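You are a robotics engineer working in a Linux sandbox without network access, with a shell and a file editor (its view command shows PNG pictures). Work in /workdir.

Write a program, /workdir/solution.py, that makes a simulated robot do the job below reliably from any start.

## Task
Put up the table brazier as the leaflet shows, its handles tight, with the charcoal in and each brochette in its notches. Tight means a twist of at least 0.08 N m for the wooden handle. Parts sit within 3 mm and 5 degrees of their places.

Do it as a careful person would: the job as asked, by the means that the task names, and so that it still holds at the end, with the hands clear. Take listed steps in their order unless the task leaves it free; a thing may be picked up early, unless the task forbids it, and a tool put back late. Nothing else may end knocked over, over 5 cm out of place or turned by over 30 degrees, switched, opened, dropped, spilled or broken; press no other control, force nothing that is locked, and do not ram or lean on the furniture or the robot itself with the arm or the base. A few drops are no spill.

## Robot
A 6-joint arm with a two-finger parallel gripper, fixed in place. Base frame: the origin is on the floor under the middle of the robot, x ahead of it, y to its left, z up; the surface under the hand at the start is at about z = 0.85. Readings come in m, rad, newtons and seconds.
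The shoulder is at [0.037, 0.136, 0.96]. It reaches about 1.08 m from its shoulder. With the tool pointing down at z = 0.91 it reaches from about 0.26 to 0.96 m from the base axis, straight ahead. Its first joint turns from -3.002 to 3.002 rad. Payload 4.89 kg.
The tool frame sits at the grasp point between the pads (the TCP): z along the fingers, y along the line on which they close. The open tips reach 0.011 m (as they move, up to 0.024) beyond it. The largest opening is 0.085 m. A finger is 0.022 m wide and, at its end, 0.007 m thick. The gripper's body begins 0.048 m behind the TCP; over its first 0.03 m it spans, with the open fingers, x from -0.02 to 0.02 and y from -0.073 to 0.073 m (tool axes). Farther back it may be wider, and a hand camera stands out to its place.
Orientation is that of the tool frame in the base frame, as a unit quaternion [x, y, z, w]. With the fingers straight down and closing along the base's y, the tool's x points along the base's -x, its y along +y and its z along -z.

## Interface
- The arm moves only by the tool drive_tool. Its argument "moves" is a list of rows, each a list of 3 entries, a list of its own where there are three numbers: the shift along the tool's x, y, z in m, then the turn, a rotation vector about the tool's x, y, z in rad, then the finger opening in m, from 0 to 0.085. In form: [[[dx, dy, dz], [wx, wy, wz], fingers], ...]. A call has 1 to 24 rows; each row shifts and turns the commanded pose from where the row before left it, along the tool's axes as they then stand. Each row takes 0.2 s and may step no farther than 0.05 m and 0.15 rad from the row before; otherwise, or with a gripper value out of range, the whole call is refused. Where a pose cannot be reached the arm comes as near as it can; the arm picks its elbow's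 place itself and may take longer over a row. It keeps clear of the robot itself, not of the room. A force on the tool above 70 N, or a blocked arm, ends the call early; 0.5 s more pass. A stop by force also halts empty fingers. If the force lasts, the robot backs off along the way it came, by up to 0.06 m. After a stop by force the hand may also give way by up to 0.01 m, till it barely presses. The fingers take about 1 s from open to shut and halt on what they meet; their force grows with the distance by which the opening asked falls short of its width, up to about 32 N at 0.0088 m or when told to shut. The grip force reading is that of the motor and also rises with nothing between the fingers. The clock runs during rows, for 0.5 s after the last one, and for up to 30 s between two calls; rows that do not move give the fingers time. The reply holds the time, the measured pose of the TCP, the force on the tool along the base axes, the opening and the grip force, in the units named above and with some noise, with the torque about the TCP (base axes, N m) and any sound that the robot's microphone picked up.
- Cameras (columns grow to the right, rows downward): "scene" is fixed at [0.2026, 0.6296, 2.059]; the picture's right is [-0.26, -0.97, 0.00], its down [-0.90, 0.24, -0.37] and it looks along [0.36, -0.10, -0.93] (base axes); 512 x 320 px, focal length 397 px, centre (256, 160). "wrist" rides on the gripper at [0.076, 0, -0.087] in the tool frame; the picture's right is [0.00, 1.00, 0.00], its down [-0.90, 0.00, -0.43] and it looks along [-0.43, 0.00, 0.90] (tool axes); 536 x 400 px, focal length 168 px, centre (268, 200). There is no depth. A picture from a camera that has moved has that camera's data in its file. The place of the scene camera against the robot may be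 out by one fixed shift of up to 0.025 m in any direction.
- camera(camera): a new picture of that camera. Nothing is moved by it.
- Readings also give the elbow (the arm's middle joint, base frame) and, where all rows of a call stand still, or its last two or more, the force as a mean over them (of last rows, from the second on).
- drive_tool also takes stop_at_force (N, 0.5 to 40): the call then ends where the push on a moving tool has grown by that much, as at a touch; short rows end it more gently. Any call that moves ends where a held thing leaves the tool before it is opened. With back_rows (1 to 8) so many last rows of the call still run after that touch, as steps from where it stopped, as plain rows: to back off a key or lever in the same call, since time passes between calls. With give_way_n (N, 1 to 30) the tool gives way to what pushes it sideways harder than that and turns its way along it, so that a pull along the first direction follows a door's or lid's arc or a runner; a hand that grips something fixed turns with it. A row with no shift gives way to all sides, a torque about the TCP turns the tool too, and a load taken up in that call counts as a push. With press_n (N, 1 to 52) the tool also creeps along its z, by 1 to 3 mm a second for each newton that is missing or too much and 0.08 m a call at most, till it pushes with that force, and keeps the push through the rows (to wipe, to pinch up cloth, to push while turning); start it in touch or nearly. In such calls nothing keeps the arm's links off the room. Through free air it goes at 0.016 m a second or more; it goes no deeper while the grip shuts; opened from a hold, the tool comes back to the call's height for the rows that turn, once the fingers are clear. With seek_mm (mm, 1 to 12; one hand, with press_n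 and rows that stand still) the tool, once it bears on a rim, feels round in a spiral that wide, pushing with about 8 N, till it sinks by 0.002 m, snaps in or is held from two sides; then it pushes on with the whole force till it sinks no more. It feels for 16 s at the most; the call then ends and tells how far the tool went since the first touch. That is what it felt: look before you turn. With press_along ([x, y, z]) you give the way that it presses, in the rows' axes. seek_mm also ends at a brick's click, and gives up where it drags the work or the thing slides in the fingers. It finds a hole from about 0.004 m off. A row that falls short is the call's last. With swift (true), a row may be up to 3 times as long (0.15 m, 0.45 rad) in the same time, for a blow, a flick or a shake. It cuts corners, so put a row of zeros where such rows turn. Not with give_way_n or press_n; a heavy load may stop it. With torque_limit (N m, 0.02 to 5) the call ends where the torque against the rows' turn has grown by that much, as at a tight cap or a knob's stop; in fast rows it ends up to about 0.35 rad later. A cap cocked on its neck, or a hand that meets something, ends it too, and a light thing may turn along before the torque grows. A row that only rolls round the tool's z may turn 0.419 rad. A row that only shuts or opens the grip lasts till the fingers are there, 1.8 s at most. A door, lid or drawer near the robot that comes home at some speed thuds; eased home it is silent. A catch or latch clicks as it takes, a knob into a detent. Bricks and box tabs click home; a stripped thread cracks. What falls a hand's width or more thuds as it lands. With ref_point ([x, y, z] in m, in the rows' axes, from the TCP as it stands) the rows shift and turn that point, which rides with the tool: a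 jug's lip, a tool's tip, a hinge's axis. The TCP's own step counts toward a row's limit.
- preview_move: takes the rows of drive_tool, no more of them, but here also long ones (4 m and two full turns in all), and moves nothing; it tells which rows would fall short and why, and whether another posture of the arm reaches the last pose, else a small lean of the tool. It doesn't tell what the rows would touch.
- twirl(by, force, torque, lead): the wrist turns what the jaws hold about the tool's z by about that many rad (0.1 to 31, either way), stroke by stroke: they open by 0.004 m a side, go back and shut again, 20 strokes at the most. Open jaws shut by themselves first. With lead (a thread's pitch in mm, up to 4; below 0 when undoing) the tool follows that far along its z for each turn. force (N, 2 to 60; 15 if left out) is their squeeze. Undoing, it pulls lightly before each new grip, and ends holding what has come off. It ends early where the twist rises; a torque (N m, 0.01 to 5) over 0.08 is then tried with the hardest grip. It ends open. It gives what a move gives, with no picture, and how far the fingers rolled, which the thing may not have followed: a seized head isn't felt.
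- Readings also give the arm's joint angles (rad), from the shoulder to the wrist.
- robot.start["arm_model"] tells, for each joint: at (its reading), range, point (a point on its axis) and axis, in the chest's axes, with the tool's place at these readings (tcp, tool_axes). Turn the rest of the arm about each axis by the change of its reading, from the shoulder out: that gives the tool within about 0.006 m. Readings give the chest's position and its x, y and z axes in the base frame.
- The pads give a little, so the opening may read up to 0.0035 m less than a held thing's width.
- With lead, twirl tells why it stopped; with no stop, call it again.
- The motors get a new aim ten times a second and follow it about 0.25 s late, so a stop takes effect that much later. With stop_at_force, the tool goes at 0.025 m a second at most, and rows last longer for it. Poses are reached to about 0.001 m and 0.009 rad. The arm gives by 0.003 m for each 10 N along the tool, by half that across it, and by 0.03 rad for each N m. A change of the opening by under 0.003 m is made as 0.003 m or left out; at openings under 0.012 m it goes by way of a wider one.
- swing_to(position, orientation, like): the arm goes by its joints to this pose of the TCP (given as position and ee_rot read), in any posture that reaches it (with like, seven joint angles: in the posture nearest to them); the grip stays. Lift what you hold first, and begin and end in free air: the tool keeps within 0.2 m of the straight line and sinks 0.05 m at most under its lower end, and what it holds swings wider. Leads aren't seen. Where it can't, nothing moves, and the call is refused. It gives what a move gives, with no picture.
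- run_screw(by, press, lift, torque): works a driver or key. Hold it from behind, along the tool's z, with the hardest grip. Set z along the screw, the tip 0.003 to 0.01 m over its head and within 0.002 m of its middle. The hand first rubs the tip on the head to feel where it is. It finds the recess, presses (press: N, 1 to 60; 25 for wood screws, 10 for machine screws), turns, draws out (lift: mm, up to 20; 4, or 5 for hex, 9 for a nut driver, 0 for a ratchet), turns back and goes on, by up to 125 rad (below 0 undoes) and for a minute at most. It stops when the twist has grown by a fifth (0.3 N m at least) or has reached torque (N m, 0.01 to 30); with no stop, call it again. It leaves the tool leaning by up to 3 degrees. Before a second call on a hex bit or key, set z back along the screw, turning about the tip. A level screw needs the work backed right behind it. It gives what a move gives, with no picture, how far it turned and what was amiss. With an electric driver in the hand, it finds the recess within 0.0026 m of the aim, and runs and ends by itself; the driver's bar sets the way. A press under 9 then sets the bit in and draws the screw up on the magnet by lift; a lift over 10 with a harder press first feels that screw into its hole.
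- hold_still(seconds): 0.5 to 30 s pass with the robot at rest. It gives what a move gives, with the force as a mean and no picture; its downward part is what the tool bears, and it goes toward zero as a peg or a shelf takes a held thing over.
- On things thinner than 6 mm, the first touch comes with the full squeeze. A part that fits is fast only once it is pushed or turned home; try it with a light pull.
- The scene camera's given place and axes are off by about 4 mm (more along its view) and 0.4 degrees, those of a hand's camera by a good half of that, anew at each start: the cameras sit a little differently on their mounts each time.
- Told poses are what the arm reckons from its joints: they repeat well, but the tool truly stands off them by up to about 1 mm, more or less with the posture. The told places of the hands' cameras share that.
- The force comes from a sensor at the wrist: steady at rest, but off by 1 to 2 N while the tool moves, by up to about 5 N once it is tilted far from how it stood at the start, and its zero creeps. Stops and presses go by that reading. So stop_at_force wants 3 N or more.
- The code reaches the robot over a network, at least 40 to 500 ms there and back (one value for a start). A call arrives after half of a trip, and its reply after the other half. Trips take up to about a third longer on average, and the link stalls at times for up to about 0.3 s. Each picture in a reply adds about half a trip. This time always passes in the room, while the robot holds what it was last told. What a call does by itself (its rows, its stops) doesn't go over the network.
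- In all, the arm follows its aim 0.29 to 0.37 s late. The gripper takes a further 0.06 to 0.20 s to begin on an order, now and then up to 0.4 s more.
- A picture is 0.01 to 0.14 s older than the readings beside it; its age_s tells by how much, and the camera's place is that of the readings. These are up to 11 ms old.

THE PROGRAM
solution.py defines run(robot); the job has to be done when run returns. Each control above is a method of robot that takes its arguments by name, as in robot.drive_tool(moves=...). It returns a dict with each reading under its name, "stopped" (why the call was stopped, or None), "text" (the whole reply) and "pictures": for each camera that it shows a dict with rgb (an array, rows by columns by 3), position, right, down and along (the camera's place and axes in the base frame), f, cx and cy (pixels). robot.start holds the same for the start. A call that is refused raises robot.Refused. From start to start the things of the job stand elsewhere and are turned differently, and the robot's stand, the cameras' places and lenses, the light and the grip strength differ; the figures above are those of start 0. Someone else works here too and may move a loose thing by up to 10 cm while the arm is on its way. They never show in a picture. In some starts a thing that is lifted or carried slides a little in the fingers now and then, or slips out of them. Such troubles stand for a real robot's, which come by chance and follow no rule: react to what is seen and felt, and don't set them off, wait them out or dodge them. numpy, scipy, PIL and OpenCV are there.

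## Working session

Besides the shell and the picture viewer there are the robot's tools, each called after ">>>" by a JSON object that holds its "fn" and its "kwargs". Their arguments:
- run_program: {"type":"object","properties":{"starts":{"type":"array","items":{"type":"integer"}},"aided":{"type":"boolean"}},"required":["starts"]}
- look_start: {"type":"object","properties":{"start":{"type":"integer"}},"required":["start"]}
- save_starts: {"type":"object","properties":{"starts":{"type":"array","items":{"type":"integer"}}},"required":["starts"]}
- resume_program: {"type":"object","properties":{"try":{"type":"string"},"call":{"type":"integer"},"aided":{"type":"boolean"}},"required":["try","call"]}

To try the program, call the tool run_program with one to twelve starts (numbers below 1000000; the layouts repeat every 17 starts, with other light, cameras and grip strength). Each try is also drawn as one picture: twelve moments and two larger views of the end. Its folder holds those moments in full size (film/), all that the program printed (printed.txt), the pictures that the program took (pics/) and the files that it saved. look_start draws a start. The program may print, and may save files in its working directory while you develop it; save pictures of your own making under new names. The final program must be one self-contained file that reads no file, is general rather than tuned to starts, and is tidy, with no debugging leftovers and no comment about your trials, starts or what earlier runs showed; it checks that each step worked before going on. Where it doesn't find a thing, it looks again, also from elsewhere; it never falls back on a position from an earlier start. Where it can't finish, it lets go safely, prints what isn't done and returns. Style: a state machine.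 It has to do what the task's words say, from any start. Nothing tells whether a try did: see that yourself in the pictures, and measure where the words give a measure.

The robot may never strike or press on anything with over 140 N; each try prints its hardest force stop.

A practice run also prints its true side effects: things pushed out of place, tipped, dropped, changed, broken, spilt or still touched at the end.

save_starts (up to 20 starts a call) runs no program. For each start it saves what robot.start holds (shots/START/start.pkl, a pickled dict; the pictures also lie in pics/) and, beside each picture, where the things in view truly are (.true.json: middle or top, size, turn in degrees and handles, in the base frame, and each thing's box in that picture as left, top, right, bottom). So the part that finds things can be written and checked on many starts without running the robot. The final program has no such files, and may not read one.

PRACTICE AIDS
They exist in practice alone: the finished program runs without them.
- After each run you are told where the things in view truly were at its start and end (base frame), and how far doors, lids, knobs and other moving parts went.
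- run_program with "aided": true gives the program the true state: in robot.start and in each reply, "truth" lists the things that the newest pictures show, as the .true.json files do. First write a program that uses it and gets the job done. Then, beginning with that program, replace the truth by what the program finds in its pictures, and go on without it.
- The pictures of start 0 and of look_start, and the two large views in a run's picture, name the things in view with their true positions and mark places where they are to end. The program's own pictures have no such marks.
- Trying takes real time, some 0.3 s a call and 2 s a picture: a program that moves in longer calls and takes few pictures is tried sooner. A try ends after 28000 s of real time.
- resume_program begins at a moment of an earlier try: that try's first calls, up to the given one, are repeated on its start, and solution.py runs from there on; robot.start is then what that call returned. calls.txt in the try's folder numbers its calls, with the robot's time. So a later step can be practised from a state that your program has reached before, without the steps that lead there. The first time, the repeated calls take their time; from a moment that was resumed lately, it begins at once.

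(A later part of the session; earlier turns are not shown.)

```bash
cd /workdir && cat src/40_kinds.py src/50_room.py src/55_search.py
```

```text
# ---------------------------------------------------------------- kinds of parts

# Colours as ranges of log(red / green), log(blue / green) and log(green), each less that of the table.
ANY = (-9, 9)
STEEL = ((-0.15, 0.08), (-0.07, 0.22), ANY)
SOOT = ((-0.08, 0.08), (-0.07, 0.14), (-9, -0.5))
RUST = ((0.13, 0.34), (-0.3, 0.02), (-9, -0.45))
ENAMEL = ((-9, -0.06), (-0.45, 0.05), ANY)
WOOD = ((0.17, 0.37), (-0.55, -0.22), ANY)
MINCE = ((0.35, 9), (-0.2, 0.05), ANY)
POULTRY = ((0.0, 0.37), (-9, -0.43), (-0.55, 9))
PEPPER = ((-9, -0.22), (-9, -0.33), ANY)

LYING = turn(EY, 90 * DEG)
TOP_TO_ROBOT = turn(EY, -90 * DEG)
ALONGSIDE = turn(EZ, 90 * DEG)
Grasp = collections.namedtuple("Grasp", "tool width cost lean")
Kind = collections.namedtuple("Kind", "name count shape paint attitudes homes rests twins grasps round")


def attitudes(rest, period=0, step=1):
    return [turn(EZ, yaw * DEG) @ rest for yaw in np.arange(0, max(period, step), step)]


def pinches(bite, width, leans, cost=0.0):
    """Grasps whose lowest fingertip corner stands at the bite's origin. The fingers come down the bite's
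    z and close along its y; they lean about that line, with the camera on either side."""
    tip = fingertip(width)
    for lean in leans:
        for side, half_turn in itertools.product((1, -1) if lean else (1,), spins(2)):
            angle = side * lean * DEG
            corner = carry(turn(EY, angle), (-side * PAD_HALF_WIDTH, 0, 0))
            tool = shift(-corner[0] * 0.7 * min(lean / 30, 1), 0, -corner[2]) @ turn(EY, angle) @ shift(z=-tip)
            yield Grasp(bite @ tool @ half_turn, width, cost + lean / 30, lean)


def spot(x, y, z, yaw=0):
    """A pose from millimetres and degrees."""
    return shift(x * MM, y * MM, z * MM) @ turn(EZ, yaw * DEG)


def from_above(x, y, z):
    return spot(x, y, z) @ DOWNWARD


def from_side(z, depth):
    """A bite square to the axis of a round part, reaching past that axis by the depth."""
    return shift(z=z * MM) @ inverse(LYING) @ from_above(0, 0, -depth)


def pan_grasps():
    for x in (0, -20, 20, -40, 40):
        yield from pinches(from_above(x, 41, 5.5), 3 * MM, (0, 10, 20, 30, 40), abs(x) / 40)
    for y in (0, -20, 20):
        yield from pinches(from_above(103.5, y, 5.5) @ turn(EZ, 90 * DEG), 3 * MM, (0, 15, 30, 40), 3 + abs(y) / 40)


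def grate_grasps():
    yield from pinches(from_above(0, 0, 10.5), 4 * MM, (0, 10, 20, 30, 40))


def briquette_grasps():
    yield from pinches(from_above(0, 0, -3.5), 28 * MM, (0, 10, 20, 32, 45, 58))
    yield from pinches(from_above(0, 0, -7), 28 * MM, (35, 45, 55), 2)
    for z in (0, 4):
        yield from pinches(from_side(z, 6), 28 * MM, (0, 15), 1 + z / 4)
    yield from pinches(from_side(0, 6) @ turn(EZ, 90 * DEG), 21 * MM, (0, 15), 2)


def plate_grasps(offsets):
    for x in offsets:
        yield from pinches(from_above(x, 0, 42), 3 * MM, (0, 10, 20, 30, 40), abs(x) / 30)


def handle_grasps():
    yield from pinches(from_above(0, 0, -2), 30 * MM, (0, 3, 6, 35, 45, 55))
    yield from pinches(DOWNWARD @ from_above(0, 0, -15), 30 * MM, (35, 45, 55), 2)
    for z in (6, 12, 0):
        yield from pinches(from_side(z, 7), 30 * MM, (0, 15), 1 + abs(z - 6) / 6)
    yield from pinches(from_side(-3, 7) @ turn(EZ, 90 * DEG), 46 * MM, (0, 15), 3)


def brochette_grasps():
    for z, cost in ((-75, 0), (-86, 0.3), (-98, 0.8)):
        for depth, extra in ((7.5, 0), (4, 0.7)):
            yield from pinches(from_side(z, depth), 13.4 * MM, (0, 15, 30), cost + extra)


def brochette_kind(name, colour):
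    paint = [(box((0,), (0,), range(-34, 35, 17)), colour), (box((0,), (0,), (-104, -86, -68)), WOOD)]
    rack = [spot(45.5, -252 - 39 * k, 16) @ LYING for k in range(6)]
    return Kind(name, 2, BROCHETTE, paint, attitudes(LYING, 360, 3), rack, [LYING], spins(24), list(brochette_grasps()), True)


def plate_kind(name, shape, painted, holders, offsets):
    standing_or_flat = attitudes(HOME, 180, 3) + attitudes(turn(EX, 90 * DEG), 360, 4)
    paint = [(box(painted, (0,), (36, 48)), ENAMEL)]
    return Kind(name, 2, shape, paint, standing_or_flat, holders, [], spins(2), list(plate_grasps(offsets)), False)


ASH_PAN = Kind("ash pan", 1, PAN, [(box((-85, -40, 0, 40, 85), (-25, 25), (3,)), STEEL)],
               attitudes(HOME, 180, 3), [], [ALONGSIDE], spins(2), list(pan_grasps()), False)
FIRE_GRATE = Kind("grate", 1, GRATE, [(box((-100, -68, -34, 0, 34, 68, 100), (-39, 0, 39), (4,)), RUST)],
                  attitudes(HOME, 180, 3), [], [ALONGSIDE], spins(2), list(grate_grasps()), False)
CHARCOAL = Kind("briquette", 6, BRIQUETTE, [(box((-6, 6), (-6, 6), (-4, 4)), SOOT)],
                attitudes(HOME) + attitudes(LYING, 180, 15), [], [HOME, TOP_TO_ROBOT],
                spins(24) + [spin @ DOWNWARD for spin in spins(24)], list(briquette_grasps()), True)
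END = plate_kind("end plate", END_PLATE, (-34, -12, 12, 34), [spot(-68, y, 0) for y in (-208, 208)], (0, -15, 15))
NOTCHED_SIDE = plate_kind("notched side", SIDE, (-98, -60, -20, 20, 60, 98),
                          [spot(100.5, y, 0, 90) for y in (-120, 120)], (0, -34, 34, -68, 68))
KNOB = Kind("handle", 2, HANDLE, [(box((-5, 5), (-5, 5), (-18, 12)), WOOD)],
            [HOME, DOWNWARD] + attitudes(LYING, 360, 12), [], [HOME, TOP_TO_ROBOT], spins(24), list(handle_grasps()), True)
KEFTA = brochette_kind("kefta brochette", MINCE)
CHICKEN = brochette_kind("chicken brochette", POULTRY)
PEPPERS = brochette_kind("pepper brochette", PEPPER)
KINDS = (NOTCHED_SIDE, END, KEFTA, PEPPERS, CHICKEN, FIRE_GRATE, ASH_PAN, CHARCOAL, KNOB)

# The leaflet's steps: a kind of part and its seat in the frame's axes.
Step = collections.namedtuple("Step", "kind seat")
STEPS = ([Step(ASH_PAN, spot(0, 0, 0, 90)), Step(FIRE_GRATE, spot(0, 0, 16, 90))]
         + [Step(CHARCOAL, spot(-y, x, 30.5)) for x, y in RINGS]
         + [Step(END, spot(0, y, 0)) for y in (115.5, -115.5)]
         + [Step(NOTCHED_SIDE, spot(x, 0, 0, 90)) for x in (50.5, -50.5)]
         + [Step(KNOB, spot(0, y, 26)) for y in (160, -160)]
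         + [Step(kind, spot(0, y, 55.3) @ LYING)
            for kind, y in zip((KEFTA, CHICKEN, PEPPERS, PEPPERS, CHICKEN, KEFTA), NOTCHES)])


class Part(Thing):
    """A loose part; step is the number of the step that it has been set in place for, if any."""

    def __init__(self, kind, at):
        super().__init__(kind.shape, at)
        self.kind = kind
        self.step = None
        self.setbacks = 0

    def misfit(self, place):
        """By how far and by what angle the part is off a place, whichever way round it may sit."""
        distance = norm(self.middle - carry(place, self.shape.middle))
        if self.kind.round:
            return distance, min(angle_between((self.pose @ twin)[:3, 2], place[:3, 2]) for twin in self.kind.twins)
        return distance, min(norm(between(self.pose @ twin, place)[3:]) for twin in self.kind.twins)


# ---------------------------------------------------------------- free space

class Room:
    """A height map of the table and the things on it, in the board's axes."""

    CELL = 1.5 * MM
    CORNER = np.array([-0.55, -0.9])
    CELLS = (667, 1200)
    GROWTH = (1, 1, 2, 4, 6)
    WIDEST = sum(GROWTH) * CELL

    def __init__(self, board, things):
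        self.origin = board.pose
        self.back = inverse(board.pose)
        self.heights = np.full(self.CELLS, -BOARD_THICKNESS, np.float32)
        for thing in (board, *things):
            for solid in thing.shape.solids:
                self.add(carry(self.back @ thing.pose, solid))

    def add(self, solid):
        low, high = self.cell(solid.min(0)), self.cell(solid.max(0)) + 1
        xs, ys = (self.CORNER[k] + np.arange(low[k], high[k], dtype=np.float32) * self.CELL for k in (0, 1))
        top, bottom = np.full((len(xs), len(ys)), solid[:, 2].max()), solid[:, 2].min()
        for a, b, c, d in np.unique(ConvexHull(solid).equations.round(6), axis=0):
            level = (0.4 * self.CELL * math.hypot(a, b) - a * xs[:, None] - b * ys - d) / math.copysign(max(abs(c), 1e-6), c)
            top, bottom = (np.minimum(top, level), bottom) if math.copysign(1, c) > 0 else (top, np.maximum(bottom, level))
        patch = self.heights[low[0]:high[0], low[1]:high[1]]
        patch[:] = np.where(top >= bottom - 1e-5, np.maximum(patch, top), patch)

    def cell(self, local):
        return np.clip(np.rint((local[..., :2] - self.CORNER) / self.CELL), 0, np.subtract(self.CELLS, 1)).astype(int)

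    def grown(self):
        maps = [self.heights]
        for cells in self.GROWTH:
            maps.append(cv2.dilate(maps[-1], cv2.getStructuringElement(cv2.MORPH_ELLIPSE, (2 * cells + 1,) * 2)))
        return np.stack(maps, -1)

    def above(self, points):
        """How high each point stands over what lies under it."""
        local = carry(self.back, points)
        cell = self.cell(local)
        return local[..., 2] - self.heights[cell[..., 0], cell[..., 1]]

    def ground(self, points):
        """The points dropped onto what is broad enough to bear a part; none on tall things."""
        local = carry(self.back, points)
        cell = self.cell(local)
        local[:, 2] = cv2.morphologyEx(self.heights, cv2.MORPH_OPEN, np.ones((23, 23)))[cell[:, 0], cell[:, 1]]
        return carry(self.origin, local[local[:, 2] < 0.06])

    def clearance(self, points):
        """The least distance of the points from anything in the map, up to WIDEST; below zero, inside."""
        local = carry(self.back, points)
        cell = self.cell(local)
        gaps = local[:, 2:] - self.grown[cell[:, 0], cell[:, 1]]
        return np.minimum(gaps, np.cumsum((0,) + self.GROWTH) * self.CELL).max(1).min()

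    def in_sight(self, eye, points):
        shares = np.geomspace(0.03, 1, 40)[:, None, None]
        return (self.above(points + shares * (eye - points)) > -1 * MM).all(0)

    def settle(self, shape, at):
        """The pose in which the shape comes to rest here, tipping over an edge if it must."""
        middle = carry(at, shape.middle)
        points = carry(at, shape.skin) - middle
        tilt = np.eye(3)
        for step in (12, 6, 3, 1.5):
            tilts = np.array([tilt] + [turn(spin[:3, 0], k * step * DEG)[:3, :3] @ tilt for spin in spins(8) for k in (1, 2)])
            needs = -self.above(points @ tilts.transpose(0, 2, 1) + middle).min(1)
            best = np.argmin(needs + 0.2 * MM * (np.arange(len(tilts)) > 0))
            tilt = tilts[best]
        return pose(middle + needs[best] * EZ, tilt) @ pose(-middle) @ at


# ---------------------------------------------------------------- finding things

def board_guesses(view):
    """Rough poses of the board in the scene picture, best first: a long plank of wood,
    the dark frame on its middle, the green sides along its far edge."""
    cell, height = 6 * MM, 25 * MM
    x, y = np.meshgrid(np.arange(-0.17, 0.18, cell), np.arange(-0.5, 0.5, cell), indexing="ij")
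    plank = (np.abs(x + 5 * MM) < 0.115) & (np.abs(y) < 0.469)
    frame = (np.abs(x) < 0.056) & (np.abs(y) < 0.12)
    sides = (np.abs(x - 0.112) < 0.022) & (np.abs(y) < 0.23)
    patterns = np.float32([plank & ~frame & ~sides, 1 - 0.4 * plank - 1.2 * frame - 0.8 * sides, sides])
    red, green, blue = np.moveaxis(np.log(view.image + 10), -1, 0)
    features = [red - blue, green, np.maximum(green - red, -0.1)]
    floor = np.stack(np.meshgrid(np.arange(-0.1, 1.4, cell), np.arange(-1.4, 1.4, cell), [0], indexing="ij"), -1)[:, :, 0]
    faint = np.float32(0.03 * (np.indices(floor.shape[:2]).sum(0) % 2))
    found = []
    for yaw in np.arange(-60, 61, 2) * DEG:
        plane = shift(z=TABLE_HEIGHT + height) @ turn(EZ, yaw)
        spots, inside = view.pixels(carry(plane, floor))
        match = sum(cv2.matchTemplate(np.where(inside, view.sample(feature, spots), np.median(feature)) + faint,
                                      pattern, cv2.TM_CCOEFF_NORMED) for feature, pattern in zip(features, patterns))
        corner = np.unravel_index(match.argmax(), match.shape)
        found.append((match.max(), plane @ pose(floor[corner] - (x[0, 0], y[0, 0], height - BOARD_THICKNESS))))
    return apart(found, 0.08)


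def apart(scored, distance, centre=(0, 0, 0)):
    """The best of the scored poses, each with its centre at least the distance from all better ones."""
    kept, places = [], np.zeros((0, 3))
    for score, at in sorted(scored, key=lambda item: -item[0]):
        if (norm(places - carry(at, centre)) > distance).all():
            kept.append((score, at))
            places = np.vstack([places, carry(at, centre)])
    return kept


def tints(rgb):
    red, green, blue = np.moveaxis(np.log(rgb + 8), -1, 0)
    return np.stack([red - green, blue - green, green], -1)


def likeness(tint, colour):
    """How well tints, less that of the table, go with a colour: 1 within its ranges, 0 well outside."""
    low, high = np.array(colour, np.float32).T
    outside = np.maximum(np.maximum(low - tint, tint - high), 0) / np.float32((0.07, 0.07, 0.2))
    return np.clip(1 - outside.sum(-1), 0, 1)


class Sweep:
    """A view made ready for trying many poses at once: edges by direction, colours, and what is covered."""

    BINS = 8

    def __init__(self, view, white):
        self.view = view
        self.tint = tints(view.image) - np.float32(white)
        self.colours = {}
        dx, dy = (cv2.Sobel(view.image, -1, *order) / 8 for order in ((1, 0), (0, 1)))
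        even, odd = (dx * dx - dy * dy).sum(2), 2 * (dx * dy).sum(2)
        size = np.hypot(even, odd) + 1e-6
        strength = view.strength(np.sqrt(size))
        leeway = np.ones((3, 3) if view.eye[2] > TABLE_HEIGHT + 0.2 else (5, 5))
        layers = []
        for angle in np.arange(self.BINS) * 2 * math.pi / self.BINS:
            layer = strength * np.maximum((even * math.cos(angle) + odd * math.sin(angle)) / size, 0) ** 2
            layer = cv2.dilate(layer.astype(np.float32), leeway)
            layers.append(layer - 0.6 * cv2.blur(layer, (17, 17)))
        self.edges = np.stack(layers)
        self.free = np.pad(np.ones(np.subtract(size.shape, 4), np.float32), 2)
        self.cover(view.gripper)

    def cover(self, thing):
        for solid in thing.shape.solids:
            points = carry(thing.pose, solid)
            spots, inside = self.view.pixels(points[(points - self.view.eye) @ self.view.camera[:3, 2] > 0.005])
            if inside.any():
                outline = cv2.convexHull(spots.round().astype(np.int32))
                cv2.fillConvexPoly(self.free, outline, 0)
                cv2.polylines(self.free, [outline], True, 0, 2)

    def locate(self, points, places):
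        """Pixels of the points, shifted to each of the places."""
        view = self.view
        shifts, local = np.float32(places @ view.camera[:3, :3]).T, np.float32(carry(inverse(view.camera), points)).T
        x, y, z = shifts[:, :, None] + local[:, None]
        scale = np.float32(view.focal) / np.maximum(z, 1e-3)
        return tuple(np.clip(side * scale + np.float32(view.centre[k] + 0.5), 0, view.size[k] - 1).astype(np.int32)
                     for side, k in ((y, 1), (x, 0)))

    def painted(self, points, colour, places):
        """For each place, how many of the points show the colour and how many show at all, as shares."""
        if colour not in self.colours:
            self.colours[colour] = likeness(self.tint, colour)
        pixels = self.locate(points, places)
        free = self.free[pixels]
        return np.array([(self.colours[colour][pixels] * free).mean(1), free.mean(1)])

    def outlined(self, shape, axes, places):
        """For each place, how much of the shape's outline lies on edges and how much shows, as shares."""
        middle = pose(places.mean(0), axes)
        points, ways, one, two, _ = shape.edges
        to_eye = carry(inverse(middle), self.view.eye) - points
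        pick = np.flatnonzero((one * to_eye).sum(1) * (two * to_eye).sum(1) < 0)
        pick = pick[::max(1, len(pick) // 50)]
        points, ways = points[pick] @ axes.T, ways[pick] @ axes.T
        along = np.subtract(*(self.view.pixels(points + middle[:3, 3] + k * MM * ways)[0] for k in (1, 0)))
        bins = np.rint(np.arctan2(along[:, 0], -along[:, 1]) / math.pi * self.BINS).astype(int) % self.BINS
        pixels = self.locate(points, places)
        free = self.free[pixels]
        return np.array([(self.edges[(bins, *pixels)] * free).mean(1), free.mean(1)])


def pooled(shares):
    hits, shown = sum(shares)
    return hits / (shown + 0.1)


def colouring(paint, axes, places, sweeps):
    return np.min([np.ones(len(places))] + [pooled(sweep.painted(points @ axes.T, colour, places) for sweep in sweeps)
                                            for points, colour in paint], axis=0)


def scan(shape, paint, rests, sweeps, ground):
    """Poses, best first, at which the shape's outline and colours show if it rests on the ground points."""
    found = []
    tiles = np.unique(np.floor(ground[:, :2] / 0.08), axis=0, return_inverse=True)[1]
    for tile in range(tiles.max(initial=-1) + 1):
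        points = ground[tiles == tile]
        shown = [sweep.free[sweep.locate(np.zeros((1, 3)), points)].mean() for sweep in sweeps]
        order = np.argsort([(share + 0.01) ** -1 * norm(sweep.view.eye - points[0]) for share, sweep in zip(shown, sweeps)])
        near = [sweeps[k] for k in order[:3]]
        if paint and max(colouring([(box((0,), (0,), (z,)), paint[0][1])], np.eye(3), points, near).max() for z in (8, 40)) < 0.4:
            continue
        for rest in rests:
            axes = rest[:3, :3]
            places = points - (*(axes @ shape.middle)[:2], (shape.corners @ axes[2]).min() - rest[2, 3])
            coloured = colouring(paint, axes, places, near)
            places, coloured = places[coloured > 0.45], coloured[coloured > 0.45]
            if len(places):
                scores = coloured * pooled(sweep.outlined(shape, axes, places) for sweep in near)
                best = np.argsort(-scores)[:40]
                far = best[norm(places[best] - places[best[0]]) > 0.02]
                found += [(scores[k], pose(places[k], axes)) for k in (best[0], *far[:1])]
    return apart([item for item in found if item[0] > 0.08], 0.014, shape.middle)
```

```bash
cd /workdir && cat src/60_arm.py src/70_site.py
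```

```text
# ---------------------------------------------------------------- the arm

class Chain:
    """The arm's kinematics, elbow up. A posture holds base, shoulder and elbow angles,
    then the pitch, roll and spin of the tool against the plane of the arm."""

    BALL = lathe([(1000, 0), (700, -700), (0, -1000)], sides=8)[:17]

    def __init__(self, start):
        model = start["arm_model"]
        points, axes = np.array(model["point"]), unit(model["axis"])
        side = axes[1]

        def length(first, second):
            link = points[second] - points[first]
            return norm(link - (link @ side) * side)

        self.foot = points[0] + start["chest position"]
        self.upper, self.fore = length(1, 3), length(3, 4)
        self.sideways = (points[5] - points[0]) @ side
        self.wrist = (points[5] - points[6]) @ axes[5]
        self.flange = norm(model["tcp"] - points[5] + self.wrist * axes[5])
        self.last_spin = model["range"][6][1] - 0.06

    def joints(self, posture):
        """Places of the elbow and of the three wrist joints, and the pose of the tool."""
        base, shoulder, elbow, pitch, roll, spin = posture
        plane = pose(self.foot) @ turn(EZ, base)
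        first = self.upper * np.array([math.sin(shoulder), 0, math.cos(shoulder)])
        second = first + self.fore * np.array([math.sin(shoulder + elbow), 0, math.cos(shoulder + elbow)])
        third = second + self.sideways * EY
        head = plane @ pose(third) @ turn(EY, pitch) @ shift(x=self.wrist)
        tool = head @ turn(EX, roll) @ turn(EZ, spin) @ DOWNWARD @ shift(z=self.flange)
        return np.vstack([carry(plane, [first, second, third]), head[:3, 3]]), tool

    def tool(self, posture):
        return self.joints(posture)[1]

    def solve(self, tool, least_bend=0.2):
        """The posture that puts the tool at this pose, or None."""
        x, y, z = tool[:3, 3] - self.flange * tool[:3, 2] - self.foot
        radius = math.hypot(x, y)
        if radius < 0.3:
            return None
        base = math.atan2(y, x) - math.asin(self.sideways / radius)
        axes = (turn(EZ, -base) @ tool @ DOWNWARD)[:3, :3]
        pitch, roll = math.atan2(axes[0, 2], axes[2, 2]), -math.asin(np.clip(axes[1, 2], -1, 1))
        spin = math.atan2(axes[1, 0], axes[1, 1])
        out = math.sqrt(radius ** 2 - self.sideways ** 2) - self.wrist * math.cos(pitch)
        up = z + self.wrist * math.sin(pitch)
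        bend = (out ** 2 + up ** 2 - self.upper ** 2 - self.fore ** 2) / (2 * self.upper * self.fore)
        if not -0.85 < bend < math.cos(least_bend) or abs(spin) > self.last_spin or abs(roll) > 1.25:
            return None
        elbow = math.acos(bend)
        shoulder = math.atan2(out, up) - math.atan2(self.fore * math.sin(elbow), self.upper + self.fore * bend)
        return np.array([base, shoulder, elbow, pitch, roll, spin]) if shoulder + elbow - pitch > -1.05 else None

    def body(self, posture):
        """Points on the underside of the forearm and the wrist."""
        (elbow, first, second, third), tool = self.joints(posture)
        centres = [first + share * (elbow - first) for share in (0, 0.15, 0.3, 0.5)]
        centres += [(first + second) / 2, second, second + 0.3 * (second - third), third, third - 0.04 * tool[:3, 2]]
        return (np.array(centres)[:, None] + 0.052 * self.BALL).reshape(-1, 3)


class Arm:
    """Drives the robot along poses and keeps its latest readings."""

    MOST_ROWS = 24
    LEAST_STEP = np.repeat((1 * MM, 0.5 * DEG), 3)

    def __init__(self, robot):
        self.robot = robot
        self.chain = Chain(robot.start)
        self.read(robot.start)
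        self.aim = self.tool
        self.opening = min(self.width, WIDE_OPEN)
        self.correction = HOME

    def read(self, reply):
        self.reply = reply
        self.tool = pose(reply["position"], Rotation.from_quat(reply["ee_rot"]).as_matrix())
        self.width = reply["width"]
        self.force = np.array(reply.get("mean force", reply["ft_force"]))

    def drive(self, poses, **options):
        """Runs one row for each pose; tells whether the call went through to its end."""
        steps = [between(a, b) for a, b in zip([self.aim] + poses, poses)]
        rows = [[step[:3].tolist(), step[3:].tolist(), float(self.opening)] for step in steps]
        self.read(self.robot.drive_tool(moves=rows, **options))
        error = between(poses[-1], self.tool)
        arrived = not self.reply["stopped"] and norm(error[:3]) < 5 * MM and norm(error[3:]) < 0.05
        travelled = norm(np.sum(steps, axis=0)[:3]) > 0.06
        self.aim = blend(poses[-1], self.tool, 0.3 * travelled) if arrived else self.tool
        return arrived

    def follow(self, path, stride, **options):
        """Goes through the poses in rows of the stride at most, starting and stopping gently."""
        path = [self.aim] + list(path)
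        steps = np.array([between(a, b) for a, b in zip(path, path[1:])])
        costs = np.maximum(norm(steps[:, :3]) / stride, norm(steps[:, 3:]) / min(4.5 * stride, 0.14))
        marks = np.r_[0, np.cumsum(costs + 1e-6)]
        calls = math.ceil(marks[-1] / (self.MOST_ROWS - 4))
        count = math.ceil(marks[-1] / calls) + 4
        ease = np.cumsum(np.minimum(np.minimum(np.arange(1, count + 1), np.arange(count, 0, -1)), 3))
        for call in range(calls):
            places = np.interp((call + ease / ease[-1]) / calls * marks[-1], marks, np.arange(len(path)))
            starts = np.minimum(places.astype(int), len(path) - 2)
            if not self.drive([blend(path[k], path[k + 1], at - k) for k, at in zip(starts, places)], **options):
                return False
        return True

    def trim(self, goal):
        """Takes out what the readings show is left between the tool and the goal, in the arm's least steps."""
        for _ in range(2):
            step = np.trunc(between(self.tool, goal) / self.LEAST_STEP * 1.7).clip(-1, 1) * self.LEAST_STEP
            if step.any():
                self.drive([self.aim @ nudge(step)])

    def feel(self, goal, force, stride=2 * MM):
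        """Goes slowly to the goal; tells whether it got there without a touch."""
        return self.follow([goal], stride, stop_at_force=force)

    def grip(self, opening):
        """Sets the fingers and waits for them."""
        if abs(opening - self.opening) > 0.5 * MM:
            self.opening = float(np.clip(opening, 0, WIDE_OPEN))
            self.drive([self.aim] * 3)

    def look(self):
        picture = self.robot.camera(camera="wrist")["pictures"]["wrist"]
        return View(picture, self.correction, Thing(hand(self.width, whole=False), self.tool))


class Route:
    """Finds ways for the hand, and for what it holds, through a room."""

    MARGIN = 11 * MM

    def __init__(self, chain, room, opening, load=None):
        self.chain = chain
        self.room = room
        self.points = hand(opening).skin
        if load is not None:
            self.points = np.vstack([self.points, carry(load.pose, load.shape.skin)])
        self.droop = np.outer((np.arange(len(self.points)) >= len(hand(opening).skin)) * norm(self.points), -0.06 * EZ)

    def clearance(self, posture):
        points = carry(self.chain.tool(posture), self.points) + self.droop
        return self.room.clearance(np.vstack([points, self.chain.body(posture)]))

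    def straight(self, start, goal, least_bend=0.1):
        """Postures along the straight line between two poses of the tool, or None."""
        step = between(start, goal)
        count = 1 + int(max(norm(step[:3]) / (6 * MM), norm(step[3:]) / 0.04))
        postures = [self.chain.solve(start @ nudge(step * k / count), least_bend) for k in range(count + 1)]
        if any(posture is None for posture in postures) or np.abs(np.diff(postures, axis=0)).max() > 1:
            return None
        return postures

    @staticmethod
    def swing(start, goal):
        count = 2 + int(np.abs(goal - start) @ (0.8, 0.8, 0.5, 0.25, 0.25, 0.12) / (14 * MM))
        return list(np.linspace(start, goal, count))

    def lifts(self, tool):
        """Ways up from a pose, lowest first; they draw in toward the robot where the reach ends."""
        inward = unit((self.chain.foot - tool[:3, 3]) * (1, 1, 0))
        found = []
        for height in (0, 0.025, 0.05, 0.08, 0.12, 0.17, 0.25):
            for draw in np.array((0, 0.2, 0.4, 0.7, 1.2)) * height:
                way = self.straight(tool, pose(height * EZ + draw * inward) @ tool)
                if way:
                    found.append((height, way))
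                    break
        return found

    def plan(self, start, goal):
        """Legs of tool poses that lead from the start to the goal clear of everything, or None."""
        ends = [self.chain.solve(tool, 0.02) for tool in (start, goal)]
        if any(posture is None for posture in ends):
            return None
        slack = [min(self.clearance(posture), self.MARGIN) - 1.6 * MM for posture in ends]

        def clear(postures):
            for posture in postures[1::3] + postures[2::3] + postures[::3]:
                tool = self.chain.tool(posture)
                away = [norm(tool[:2, 3] - end[:2, 3]) + 0.2 * abs(tool[2, 3] - end[2, 3]) for end in (start, goal)]
                if self.clearance(posture) < min(self.MARGIN, *(room + 0.2 * far for room, far in zip(slack, away))):
                    return False
            return True

        ups, downs = ([(0, [posture])] + [lift for lift in self.lifts(tool)[1:] if clear(lift[1])]
                      for tool, posture in zip((start, goal), ends))
        for (_, up), (_, down) in sorted(itertools.product(ups, downs), key=lambda pair: pair[0][0] + pair[1][0]):
            middle = (up[-1] + down[-1]) / 2
            for vias in ([], [middle + (0, -0.15, 0.15, 0, 0, 0)], [middle + (0, -0.45, 0.55, 0, 0, 0)]):
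                stops = [up[-1], *vias, down[-1]]
                swings = [self.swing(a, b) for a, b in zip(stops, stops[1:])]
                if all(clear(swing) for swing in swings):
                    legs = [leg for leg in (up, *swings, down[::-1]) if len(leg) > 1]
                    return [[self.chain.tool(posture) for posture in leg[1:]] for leg in legs]
        return None


# ---------------------------------------------------------------- the work place as it is known

LEAST_MERIT = 0.42
SURE_MERIT = 0.48
UNSEEN = Shape([box((-280, 120), (-520, 650), (-12, 65))])


def grid(centre, xs, ys, step):
    """Points on a level grid round a pose, along its own axes."""
    return carry(centre, [(x, y, 0) for x in np.arange(xs[0], xs[1] + step / 2, step)
                          for y in np.arange(ys[0], ys[1] + step / 2, step)])


class Site:
    """The board, the frame and the parts that have been found."""

    def __init__(self, board_pose):
        self.board = Thing(BOARD, board_pose)
        self.frame = Thing(FRAME, raised(board_pose, FRAME_HEIGHT))
        self.parts = []
        self.surveyed = False
        self.white = np.zeros(3)

    def things(self, without=None):
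        return [thing for thing in (Thing(FITTINGS, self.board.pose), self.frame, *self.parts) if thing is not without]

    def room(self, without=None):
        around = [CLUTTER] if self.surveyed else [CLUTTER, UNSEEN]
        return Room(self.board, [Thing(shape, self.board.pose) for shape in around] + self.things(without))

    def lay(self, frame_pose):
        self.frame.pose = frame_pose
        self.board.pose = raised(frame_pose, -FRAME_HEIGHT)

    def undone(self):
        return [step for step in range(len(STEPS)) if not any(part.step == step for part in self.parts)]

    def bearer(self, step):
        """The thing that a step's part sits on, and the pose in which the leaflet has that thing."""
        if STEPS[step].kind is not CHARCOAL:
            return self.frame, self.frame.pose
        grate = next(part for part in self.parts if part.kind is FIRE_GRATE)
        nominal = [self.frame.pose @ STEPS[grate.step].seat @ twin for twin in FIRE_GRATE.twins]
        return grate, min(nominal, key=lambda at: norm(between(grate.pose, at)[3:]))

    def seat(self, step):
        bearer, nominal = self.bearer(step)
        return bearer.pose @ inverse(nominal) @ self.frame.pose @ STEPS[step].seat

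    def drift(self, step, view):
        """The small shift by which a view shows the step's bearer off its known pose."""
        bearer = self.bearer(step)[0]
        seen = fit(bearer.shape, bearer.pose, [view], self.things(bearer), belief((1, 1, 0.5), (0.05, 0.05, 0.2)), (3, 2, 1.5))
        return seen @ inverse(bearer.pose)

    def find_frame(self, views, reach):
        """Looks for the frame near its supposed pose; tells whether it is there."""
        rests = [pose(axes=self.frame.pose[:3, :3]) @ turn(EZ, yaw * DEG) for yaw in range(-6, 7, 2)]
        ground = grid(self.board.pose, (-reach, reach), (-reach, reach), 3 * MM)
        for _, at in scan(FRAME, [], rests, [Sweep(view, self.white) for view in views], ground)[:3]:
            at = fit(FRAME, at, views, (), belief(8, (0.02, 0.02, 3)))
            if support(FRAME, at, views) > 0.4:
                self.lay(at)
                return True
        return False

    def take_white(self, views):
        """Takes the table's colour from the strip in front of the board."""
        strip = grid(raised(self.board.pose, -BOARD_THICKNESS), (-0.25, -0.14), (-0.4, 0.4), 0.02)
        seen = [view.sample(view.image, view.pixels(strip)[0][None])[0][view.sees(strip)] for view in views]
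        self.white = np.median(tints(np.vstack(seen)), axis=0)

    def merit(self, kind, at, views, others):
        """How well the views bear out a part of this kind at this pose, from 0 to 1."""
        shares = []
        for points, colour in kind.paint:
            points = carry(at, points)
            seen = [view.sample(view.image, view.pixels(points)[0][None])[0][view.sees(points, others)] for view in views]
            if len(np.vstack(seen)):
                shares.append(likeness(tints(np.vstack(seen)) - self.white, colour).mean())
        return support(kind.shape, at, views, others) * min(1, 1.5 * min(shares, default=0))

    def refine(self, kind, starts, views, others, room):
        """The best fit from several starting poses that rests on something, with its merit."""
        best = 0.0, starts[0]
        for start in starts:
            at = fit(kind.shape, start, views, others, belief(6, 12))
            heights = room.above(carry(at, kind.shape.skin))
            if heights.min() < 7 * MM and np.percentile(heights, 25) > -4 * MM:
                best = max(best, (self.merit(kind, at, views, others), at), key=lambda item: item[0])
        return best

    def measure(self, part, views):
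        """Fits a part anew in close views; tells whether they show it."""
        room, starts = self.room(part), [part.pose]
        if part.kind is CHARCOAL:
            starts += [pose(part.middle, tilt[:3, :3]) for tilt in leans((35, 90), 8)]
        merit, at = self.refine(part.kind, starts, views, self.things(part), room)
        if merit < LEAST_MERIT:
            return False
        part.pose = upright(at) if part.kind.round else at
        return True

    def confirm(self, part, view, earlier):
        """Tells whether a last view shows the part where the earlier ones did, and adds it to the fit."""
        others = self.things(part)
        at = fit(part.shape, part.pose, [view], others, belief(2, 2), (3, 2, 1.5))
        if norm(carry(at, part.shape.middle) - part.middle) > 3 * MM or self.merit(part.kind, at, [view], others) < 0.3:
            return False
        part.pose = fit(part.shape, part.pose, [view, *earlier], others, belief(2, 0.1), (2, 1.5))
        return True

    def held(self, part, hold, width, view, ground=None):
        """The part's pose against the tool as a view shows it, or None. It may droop where its weight hangs
        beside the pads. It may have sunk or swung between them, or been pushed level by the ground pose."""
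        tool, others = view.gripper.pose, self.things(part)
        pads = shift(z=fingertip(width) - 7 * MM) @ turn(EY, math.atan2(-tool[2, 0], -tool[2, 2]))
        grasp = inverse(hold) @ pads
        droop = 0.05 + 25 * abs(carry(hold, part.shape.middle)[1])
        guesses = [(0.12, (0, 0, 0), (0.3, 0.3, 0.1))] + [(0.07, (0, z * MM, 0), (0.4, 3, 0.3)) for z in (3, 7)]
        guesses += [(-0.002 * abs(swing), (x * MM, z * MM, swing * DEG), (2, 2, 3))
                    for x, z, swing in itertools.product((-3, 3), (0, 5), (-20, -10, 0, 10, 20))]
        if ground is not None:
            guesses.append((0.12, (0, *between(tool @ pads, ground @ grasp)[[2, 4]]), (1, 0.3, 0.1)))
        best = 0.45, None
        for trust, (x, z, swing), (loose_x, loose_z, loose_swing) in guesses:
            start = tool @ pads @ nudge((x, 0, z, 0, swing, 0)) @ inverse(grasp)
            firmness = belief((loose_x, 0.02, loose_z), (droop, loose_swing, 0.02), grasp)
            at = fit(part.shape, start, [view], others, firmness, (6, 4, 2.5, 1.5))
            best = max(best, (support(part.shape, at, [view], others) + trust, inverse(tool) @ at), key=lambda item: item[0])
        return best[1]

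    def verify(self, part, seat, views):
        """Fits a part that has been set down, taking it to sit level unless the views speak against that."""
        others = self.things(part)
        seat = min((seat @ twin for twin in part.kind.twins), key=lambda at: norm(between(at, part.pose)[3:]))
        level = fit(part.shape, seat, views, others, belief((3, 3, 0.1), (0.1, 0.1, 2), pose(axes=seat[:3, :3].T)), (4, 2.5, 1.5))
        found = self.measure(part, views)
        merit = self.merit(part.kind, level, views, others)
        if merit > max(LEAST_MERIT, self.merit(part.kind, part.pose, views, others) - 0.07):
            part.pose, found = level, True
        return found

    def missing(self, kind):
        return kind.count - sum(part.kind is kind for part in self.parts)

    def admit(self, kind, rated, least):
        """Takes the best of the rated poses for missing parts of the kind, where there is room for them."""
        for merit, at in sorted(rated, key=lambda item: -item[0]):
            part = Part(kind, at)
            if merit > least and self.missing(kind) and not any(overlap(part, other) for other in self.parts):
                self.parts.append(part)

    def find(self, kind, views, area):
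        """Looks in the views for the missing parts of a kind: in the board's holders, then all over the area."""
        if not self.missing(kind):
            return
        room = self.room()

        def rate(starts):
            return self.refine(kind, starts, nearest_views(views, carry(starts[0], kind.shape.middle)), self.things(), room)

        self.admit(kind, [rate([self.board.pose @ home]) for home in kind.homes], SURE_MERIT)
        if self.missing(kind):
            sweeps = [Sweep(view, self.white) for view in views]
            for sweep, thing in itertools.product(sweeps, self.things()):
                sweep.cover(thing)
            rests = [pose(axes=self.board.pose[:3, :3]) @ rest for rest in kind.attitudes]
            peaks = scan(kind.shape, kind.paint, rests, sweeps, room.ground(area))[:2 * self.missing(kind) + 5]
            self.admit(kind, [rate([at, room.settle(kind.shape, at)]) for _, at in peaks], LEAST_MERIT)


def upright(at):
    """The pose set plumb, if it nearly is so."""
    slant = angle_between(at[:3, 2], EZ)
    return pose(at[:3, 3], turn(np.cross(at[:3, 2], EZ), slant)[:3, :3] @ at[:3, :3]) if slant < 8 * DEG else at


def nearest_views(views, point, count=4):
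    showing = [view for view in views if view.sees(point[None])[0]] or views
    return sorted(showing, key=lambda view: norm(view.eye - point))[:count]


def overlap(first, second):
    """Whether two things reach well into each other."""
    if norm(first.middle - second.middle) > first.shape.radius + second.shape.radius:
        return False
    depths = second.shape.depth(carry(inverse(second.pose) @ first.pose, first.shape.skin))
    return depths.max() > 4 * MM or (depths > -3 * MM).mean() > 0.6


def leans(angles, count):
    return [HOME] + [turn(spin[:3, 0], angle * DEG) for angle in angles for spin in spins(count)]


def viewpoints(route, opening, now, points, distance, earlier, yaw):
    """Tool poses that show the points well and from other sides than the earlier eyes, best first."""
    chain, target = route.chain, points.mean(0)
    posture_now = chain.solve(now, 0.02)
    exposed = route.room.above(points) > -1 * MM
    options = []
    for spin, lean, bearing in itertools.product(spins(12), leans((22, 40), 8), ((0, -0.3), (-0.4, -0.2), (0.4, -0.2), (0, -0.05))):
        tool = lean @ spin @ DOWNWARD
        camera = tool @ CAMERA_MOUNT
        way = camera[:3, :3] @ unit((*bearing, 1))
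        for stretch in (1, 1.3, 1.7):
            eye = target - stretch * distance * way
            tool[:3, 3] = eye - camera[:3, 3]
            posture = chain.solve(tool, 0.25)
            if posture is not None:
                slant = angle_between(way, -EZ)
                cost = 3 * (stretch - 1) + 0.6 * angle_between(lean[:3, 2], EZ) + 3 * max(slant - 0.25 - 0.3 * bool(earlier), 0)
                cost += sum(4 * max(0.7 - angle_between(way, target - other), 0) for other in earlier)
                cost += 0.1 * abs(posture[5]) + (0.2 * abs(posture[5] - posture_now[5]) if posture_now is not None else 0)
                cost += 2 * angle_between(spin[:3, 0], turn(EZ, yaw)[:3, 0]) if yaw is not None else 0
                options.append((cost, tool, posture))
                break
    gripper, rated = hand(opening, whole=False), []
    for cost, tool, posture in sorted(options, key=lambda option: option[0]):
        if len(rated) >= 3 and cost > rated[2][0]:
            break
        if route.clearance(posture) > 0.018:
            local = carry(inverse(tool @ CAMERA_MOUNT), points)
            seen = (np.abs(local[:, :2]) < local[:, 2:] * (1.4, 1.1)).all(1)
            seen &= ~gripper.hides(CAMERA_MOUNT[:3, 3], carry(inverse(tool), points), 2 * MM)
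            seen &= route.room.in_sight(carry(tool, CAMERA_MOUNT[:3, 3]), points) | ~exposed
            rated = sorted(rated + [(cost + 5 * (1 - seen.mean()), tool)], key=lambda option: option[0])
    return [tool for _, tool in rated[:3]]
```

```bash
cd /workdir && cat src/80_plan.py dev/hook.py dev/lib.py dev/ov.py dev/res.py dev/build.sh
```

```text
# ---------------------------------------------------------------- choosing grasps

APPROACH = 0.036
Stand = collections.namedtuple("Stand", "cost at tool opening lift")
Plan = collections.namedtuple("Plan", "cost grasp pick place final")


def backed_off(tool, distance=APPROACH):
    return tool @ shift(z=-distance)


class Planner:
    """Chooses how to take a part and how to set it down, in a room that holds everything else."""

    def __init__(self, chain, room, kind):
        self.chain = chain
        self.room = room
        self.kind = kind

    def lift(self, at, clearance):
        """How far straight up the part has to be from this pose to be clear of what is round it."""
        points = carry(at, self.kind.shape.skin)
        heights = np.arange(14, 75, 3) * MM
        return next((h for h in heights if self.room.clearance(points + h * EZ) >= clearance), heights[-1])

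    def stand(self, at, grasp, slacks, lift):
        """How the hand can come with open fingers to a grasp on the part at this pose, and rise from it; or None."""
        tool, width = at @ grasp.tool, grasp.width
        slant = angle_between(tool[:3, 2], -EZ)
        postures = [self.chain.solve(at, 0.14) for at in (tool, backed_off(tool), raised(tool, lift))] if slant < 1.1 else [None]
        if any(posture is None for posture in postures) or np.ptp(postures, axis=0)[5] > 1:
            return None
        cost = slant + 0.3 * abs(postures[0][5]) + 3 * abs(tool[2, 1]) + 4 * max(0.4 - min(p[2] for p in postures), 0)
        best = None
        for rank, slack in enumerate(slacks):
            points = hand(width + slack).skin
            tips = points[:, 2] > fingertip(width + slack) - 6 * MM
            clear = [self.room.clearance(carry(tool, points[tips])) + 2.5 * MM,
                     self.room.clearance(np.vstack([carry(tool, points[~tips]), self.chain.body(postures[0])]))]
            if min(clear) > 3.5 * MM:
                clear += [self.room.clearance(carry(backed_off(tool, share * APPROACH), points)) for share in (0.3, 0.65, 1)]
            if min(clear) > 2.5 * MM and len(clear) > 2:
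                option = Stand(cost + 0.5 * rank + 0.3 * max(8 - min(clear) / MM, 0), at, tool, width + slack, lift)
                best = option if best is None or option.cost < best.cost else best
        return best

    def best_stand(self, at, grasp, slacks, lift):
        """The cheapest stand over the ways round that the part may be."""
        options = [self.stand(at @ twin, grasp, slacks, lift) for twin in self.kind.twins]
        return min(filter(None, options), key=lambda option: option.cost, default=None)

    def taking(self, at, grasp):
        return self.best_stand(at, grasp, (14 * MM, 8 * MM), self.lift(at, 2.5 * MM))

    def setting(self, at, grasp):
        return self.best_stand(at, grasp, (max(8 * MM, 13 * MM - grasp.width),), self.lift(at, 8 * MM))

    def direct(self, at, target, final, picks):
        """The cheapest plan that brings the part from its pose to the target in one go, or None."""
        best = None
        for index, grasp in sorted(enumerate(self.kind.grasps), key=lambda item: item[1].cost):
            if best and grasp.cost > best.cost:
                break
            if final and self.kind is KNOB and angle_between(grasp.tool[:3, 2], -EZ) > 10 * DEG:
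                continue
            if index not in picks:
                picks[index] = self.taking(at, grasp)
            place = picks[index] and self.setting(target, grasp)
            if place:
                cost = grasp.cost + picks[index].cost + place.cost
                best = Plan(cost, grasp, picks[index], place, final) if not best or cost < best.cost else best
        return best

    def resting_places(self, rest, near):
        """A few poses on the bare table in front of the board where the part could rest, nearest first."""
        shape = self.kind.shape
        axes = (self.room.origin @ rest)[:3, :3]
        table = raised(self.room.origin, -BOARD_THICKNESS - carry(rest, shape.corners)[:, 2].min())
        points = grid(table, (-0.29, -0.17), (-0.45, 0.45), 0.03)
        taken = np.zeros((0, 3))
        for point in points[np.argsort(norm(points - near))]:
            under = carry(pose(point, axes), shape.skin)
            under[:, 2] = self.room.origin[2, 3] + 0.012 - BOARD_THICKNESS
            free = all(self.room.clearance(under + 0.025 * way) > 0.0119 for way in (EX, -EX, EY, -EY))
            if free and len(taken) < 8 and (norm(taken - point) > 0.07).all():
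                taken = np.vstack([taken, point])
                yield pose(point, axes)

    def plan(self, at, seat, rests):
        """A plan that seats the part, or else one that leaves it on the table in one of the rests,
        from where it can be brought on by way of the rests before that one; or None."""
        picks = {}
        best = self.direct(at, seat, True, picks)
        for count, rest in enumerate(rests if best is None or best.cost > 7 else ()):
            for place in self.resting_places(rest, at[:3, 3]):
                first = self.direct(at, place, False, picks)
                second = first and self.plan(place, seat, rests[:count])
                if second and (best is None or max(first.cost, second.cost) + 1.5 < best.cost):
                    return first
        return best


# ======== dev hook
import pickle,time,base64,zlib
np.set_printoptions(precision=1,suppress=True,linewidth=170)
LOG=[]; VERB=[]
def say(*a): VERB.append(' '.join(str(x) for x in a))
class Counted:
    def __init__(s,r): s._r=r; s.calls=CALL0; s.start=r.start; s.Refused=r.Refused; s.truth=r.start.get('truth')
    def __getattr__(s,n):
        f=getattr(s._r,n)
        def g(**k):
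            s.calls+=1; rep=f(**k)
            if rep.get('truth'): s.truth=rep['truth']
            if n!='camera' and rep.get('stopped'): say('   stop',s.calls,rep['stopped'][:45],np.array(rep['ft_force']))
            if n!='camera' and 'ound' in rep['text'] : say('   text',s.calls,rep['text'][-200:])
            return rep
        return g
def truth_near(robot,p):
    c=[x for x in robot.truth or [] if p.kind.name in x['name'] and norm(np.array(x['centre'])-p.middle)<0.025]
    return min(c,key=lambda x:norm(np.array(x['centre'])-p.middle),default=None)
def snap(job):
    st=job.site
    if st is None: return None
    return dict(board=st.board.pose,frame=st.frame.pose,white=st.white,surveyed=st.surveyed,corr=job.arm.correction,aim=job.arm.aim,opening=job.arm.opening,
        parts=[(p.kind.name,p.pose,p.step,p.setbacks) for p in st.parts],part=st.parts.index(job.part) if job.part in st.parts else None,step=job.step,hold=job.hold,
        plan=job.plan and (job.plan.cost,tuple(job.plan.grasp),tuple(job.plan.pick),tuple(job.plan.place),job.plan.final))
def restore(job,d):
    K={k.name:k for k in KINDS}; st=job.site=Site(d['board']); st.frame.pose=d['frame']; st.white=d['white']; st.surveyed=d['surveyed']
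    job.arm.correction=d['corr']; job.arm.aim=d['aim']; job.arm.opening=d['opening']
    for n,p,s,b in d['parts']:
        q=Part(K[n],p); q.step=s; q.setbacks=b; st.parts.append(q)
    job.part=None if d['part'] is None else st.parts[d['part']]; job.step=d['step']; job.hold=d['hold']
    if d['plan']: c,g,a,b,f=d['plan']; job.plan=Plan(c,Grasp(*g),Stand(*a),Stand(*b),f)
RESUME=None; STOP=None; CALL0=0
def run(robot):
    t0=time.time(); robot=Counted(robot); job=Job(robot); state=State.LOCATE; cur=[state]
    if RESUME:
        name,d=pickle.loads(zlib.decompress(base64.b64decode(RESUME))); restore(job,d); state=State[name]
    look=job.arm.look
    def logged():
        pic=robot.camera(camera='wrist')['pictures']['wrist']; a=job.arm
        LOG.append(dict(kind='look',call=robot.calls,state=cur[0].name,pic={k:v for k,v in pic.items() if k!='rgb'},png=cv2.imencode('.png',np.asarray(pic['rgb']))[1],tool=a.tool,width=a.width,snap=snap(job),truth=robot.truth))
        return View(pic,a.correction,Thing(hand(a.width,whole=False),a.tool))
    job.arm.look=logged
    held=Site.held
    def err(p):
        tr=truth_near(robot,p); f=job.site.frame.pose[:3,3]; off=np.r_[np.round((f[:2]-(.642,.365))/.025)*.025+(.642,.365),.892]-f
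        return '' if tr is None else 'err %s t%s'%((p.middle+off-tr['centre'])*1e3,tr['tilt'])
    def held2(s,part,hold,width,view,ground=None):
        r=held(s,part,hold,width,view,ground)
        if r is not None:
            d=between(inverse(hold),inverse(r)); P=job.arm.tool@r; say('   held',robot.calls,d[[0,2]]*1e3,'%.1f'%(d[4]/DEG),'sup %.2f w %.1f f %.0f'%(support(part.shape,P,[view],s.things(part)),width*1e3,job.arm.reply['finger_force']),'off',(carry(P,part.shape.middle)-carry(job.plan.place.at,part.shape.middle))*1e3,err(Part(part.kind,P)))
        else: say('   held',robot.calls,None)
        return r
    Site.held=held2
    drift=Site.drift
    def drift2(s,step,view):
        r=drift(s,step,view); p=s.seat(step)[:3,3]; VERB[-1]+=(' drift '+str((carry(r,p)-p)*1e3))*int(norm(carry(r,p)-p)>0.0007); return r
    Site.drift=drift2
    try:
        while state is not State.DONE:
            cur[0]=state; LOG.append(dict(kind='state',call=robot.calls,state=state.name,snap=snap(job)))
            if STOP and STOP(job,state): break
            was=state
            try: state=getattr(job,state.name.lower())()
            except (Setback,robot.Refused) as e:
                print(robot.calls,'step',job.step,state.name,str(e)[:110]); say('!!',robot.calls,state.name,e); state=job.setback(state,e) if hasattr(job,'setback') else State.RECOVER
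                continue
            p=job.part
            if was is State.EXAMINE:
                pl=job.plan; say(robot.calls,'step',job.step,p.kind.name,carry(inverse(job.site.board.pose),p.middle)*1e3,'tilt %.0f'%(angle_between(p.pose[:3,2],EZ)/DEG),'merit %.2f'%job.site.merit(p.kind,p.pose,job.views,job.site.things(p)),'plan %.1f lean %d final %d'%(pl.cost,pl.grasp.lean,pl.final),err(p),'t %.0f'%(time.time()-t0))
            if was is State.CHECK:
                seat=job.site.frame.pose@STEPS[job.step].seat; FR0=shift(*np.round((job.site.frame.pose[:2,3]-(.642,.365))/.025)*.025+(.642,.365),.892); tr=truth_near(robot,p); fr=FR0
                say('   check',robot.calls,(p.middle-carry(seat,p.shape.middle))*1e3,'%.1f'%(p.misfit(seat)[1]/DEG),'true',tr and (np.array(tr['centre'])-carry(fr@STEPS[job.step].seat,p.shape.middle))*1e3,tr and tr.get('tilt'))
            if was is State.SURVEY: say('survey',robot.calls,[(k.name,job.site.missing(k)) for k in KINDS if job.site.missing(k)],job.site.frame.pose[:3,3]*1e3,'t %.0f'%(time.time()-t0))
    finally:
        print('end',robot.calls,'undone',job.site and job.site.undone(),'t %.0f'%(time.time()-t0))
        pickle.dump(LOG,open('log.pkl','wb')); open('verbose.txt','w').write('\n'.join(VERB)+'\n')
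import glob,pickle,json,sys,time
for _f in sorted(glob.glob('/workdir/src/*.py')): exec(compile(open(_f).read(),_f,'exec'))
from PIL import Image, ImageDraw
np.set_printoptions(precision=4,suppress=True,linewidth=170)
def overlay(view,things,others=(),crop=None,s=2,gamma=0.75,label='',hand_too=False):
    I=Image.fromarray((255*(np.clip(view.image,0,255)/255.)**gamma).astype('u1'))
    crop=crop or (0,0,*I.size); I=I.crop(crop); I=I.resize((int(I.size[0]*s),int(I.size[1]*s)),Image.BICUBIC); d=ImageDraw.Draw(I)
    def dots(P,col):
        for u,w in (view.pixels(P)[0]+.5-crop[:2])*s: d.rectangle([u-.4,w-.4,u+.4,w+.4],fill=col)
    for t in things:
        tr=Tracing(t.shape,t.pose,view,[o for o in others if o is not t]); dots(carry(t.pose,tr.points),'cyan')
    if hand_too:
        g=view.gripper; dots(carry(g.pose,g.shape.shown(carry(inverse(g.pose),view.eye))[0]),'yellow')
    d.text((3,3),label,fill='red'); return I
def cat(ims,cols,out='/workdir/v/o.png'):
    w=max(i.size[0] for i in ims);h=max(i.size[1] for i in ims)
    M=Image.new('RGB',(w*min(cols,len(ims)),h*((len(ims)+cols-1)//cols)))
    for k,i in enumerate(ims): M.paste(i,((k%cols)*w,(k//cols)*h))
    M.save(out)
def oldview(f,corr=HOME):
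    d=pickle.load(open(f,'rb')); return View(d['pic'],corr,Thing(hand(d.get('width',0.085),False),pose(d['p'],d['R'])))
def truth_of(s):
    tr=json.load(open(glob.glob(f'/workdir/shots/{s}/pics/*scene.true.json')[0])); return tr if isinstance(tr,list) else tr['things']
def survey(s):
    d=pickle.load(open(f'/workdir/runs/009_start{s}/survey.pkl','rb'))
    vs=[View(v['pic'],HOME,Thing(hand(v['width'],False),v['tool'])) for v in d['views']]
    F=d['F'].copy(); dz=0.8922-F[2,3]; F[2,3]=0.8922; F[:3,:3]=np.eye(3)
    corr=inverse(CAMERA_MOUNT)@shift(z=-dz)@CAMERA_MOUNT
    for v in vs: v.camera=v.told@corr
    F=fit(FRAME,F,vs,(),belief((10,10,0.05),(0.02,0.02,3)),recalibrate=True)
    truth={}
    for v in d['views']:
        for t in v['truth']: truth[(t['name'],tuple(np.round(t['centre'],2)))]=t
    return F,[v for v,w in zip(vs,d['views']) if w['tag']=='S'],[v for v,w in zip(vs,d['views']) if w['tag']=='C'],list(truth.values())
KN={k.name:k for k in KINDS}
def loadlog(run):
    return pickle.load(open(glob.glob(f'/workdir/runs/{run}/log.pkl')[0],'rb'))
def site_of(d):
    st=Site(d['board']); st.frame.pose=d['frame']; st.white=d['white']; st.surveyed=d['surveyed']
    for n,p,s,b in d['parts']:
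        q=Part(KN[n],p); q.step=s; q.setbacks=b; st.parts.append(q)
    return st
def view_of(e,corr=None):
    pic=dict(e['pic'],rgb=cv2.imdecode(e['png'],1))
    return View(pic,e['snap']['corr'] if corr is None else corr,Thing(hand(e['width'],False),e['tool']))
def looks(L,*states): return [e for e in L if e['kind']=='look' and (not states or e['state'] in states)]
def after(L,e): return next((x for x in L if x['kind']=='state' and x['call']>=e['call']),e)
# ov.py run call,call,... [scale] [crop]: overlay the site as known after each look
exec(open('/workdir/dev/lib.py').read())
L=loadlog(sys.argv[1]); ims=[]; sc=float(sys.argv[3]) if len(sys.argv)>3 else 1.5
crop=tuple(map(int,sys.argv[4].split(','))) if len(sys.argv)>4 else None
if sys.argv[2]=='-': print([(e['call'],e['state'][:4]) for e in looks(L)]); sys.exit()
for c in map(int,sys.argv[2].split(',')):
    e=min(looks(L),key=lambda e:abs(e['call']-c)); nx=after(L,e)['snap']
    if e['snap']['hold'] is not None:
        nx=next((x for x in L if x['call']>e['call'] or (x['call']==e['call'] and x is not e)),e)['snap']
    st=site_of(nx); th=[st.frame]+st.parts
    if e['snap']['hold'] is not None and nx['hold'] is not None: st.parts[nx['part']].pose=e['tool']@nx['hold']
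    if e['state']=='PICK': st=site_of(e['snap']); th=[st.frame]+st.parts
    ims.append(overlay(view_of(e,nx['corr']),th*(sc>0),th,s=abs(sc),crop=crop,label=f"{e['call']} {e['state']}"))
cat(ims,2 if len(ims)<5 else 3)
# res.py run call -> dev/resume.py ; prints the call to resume from (first state at or after call)
import pickle,sys,zlib,base64,glob
L=pickle.load(open(f'/workdir/runs/{sys.argv[1]}/log.pkl','rb'))
c=int(sys.argv[2]); want=sys.argv[3] if len(sys.argv)>3 else None
e=next(e for e in L if e['kind']=='state' and e['call']>=c and want in (None,e['state']))
open('/workdir/dev/resume.py','w').write('\nRESUME=%r\nCALL0=%d\n'%(base64.b64encode(zlib.compress(pickle.dumps((e['state'],e['snap'])))).decode(),e['call']))
print(e['call'],e['state'],e['snap']['step'])
#!/bin/bash
# build.sh [hook files...]
cd /workdir; cat src/*.py "$@" > solution.py; python3 -c "import ast;ast.parse(open('solution.py').read())" && wc -l solution.py
```

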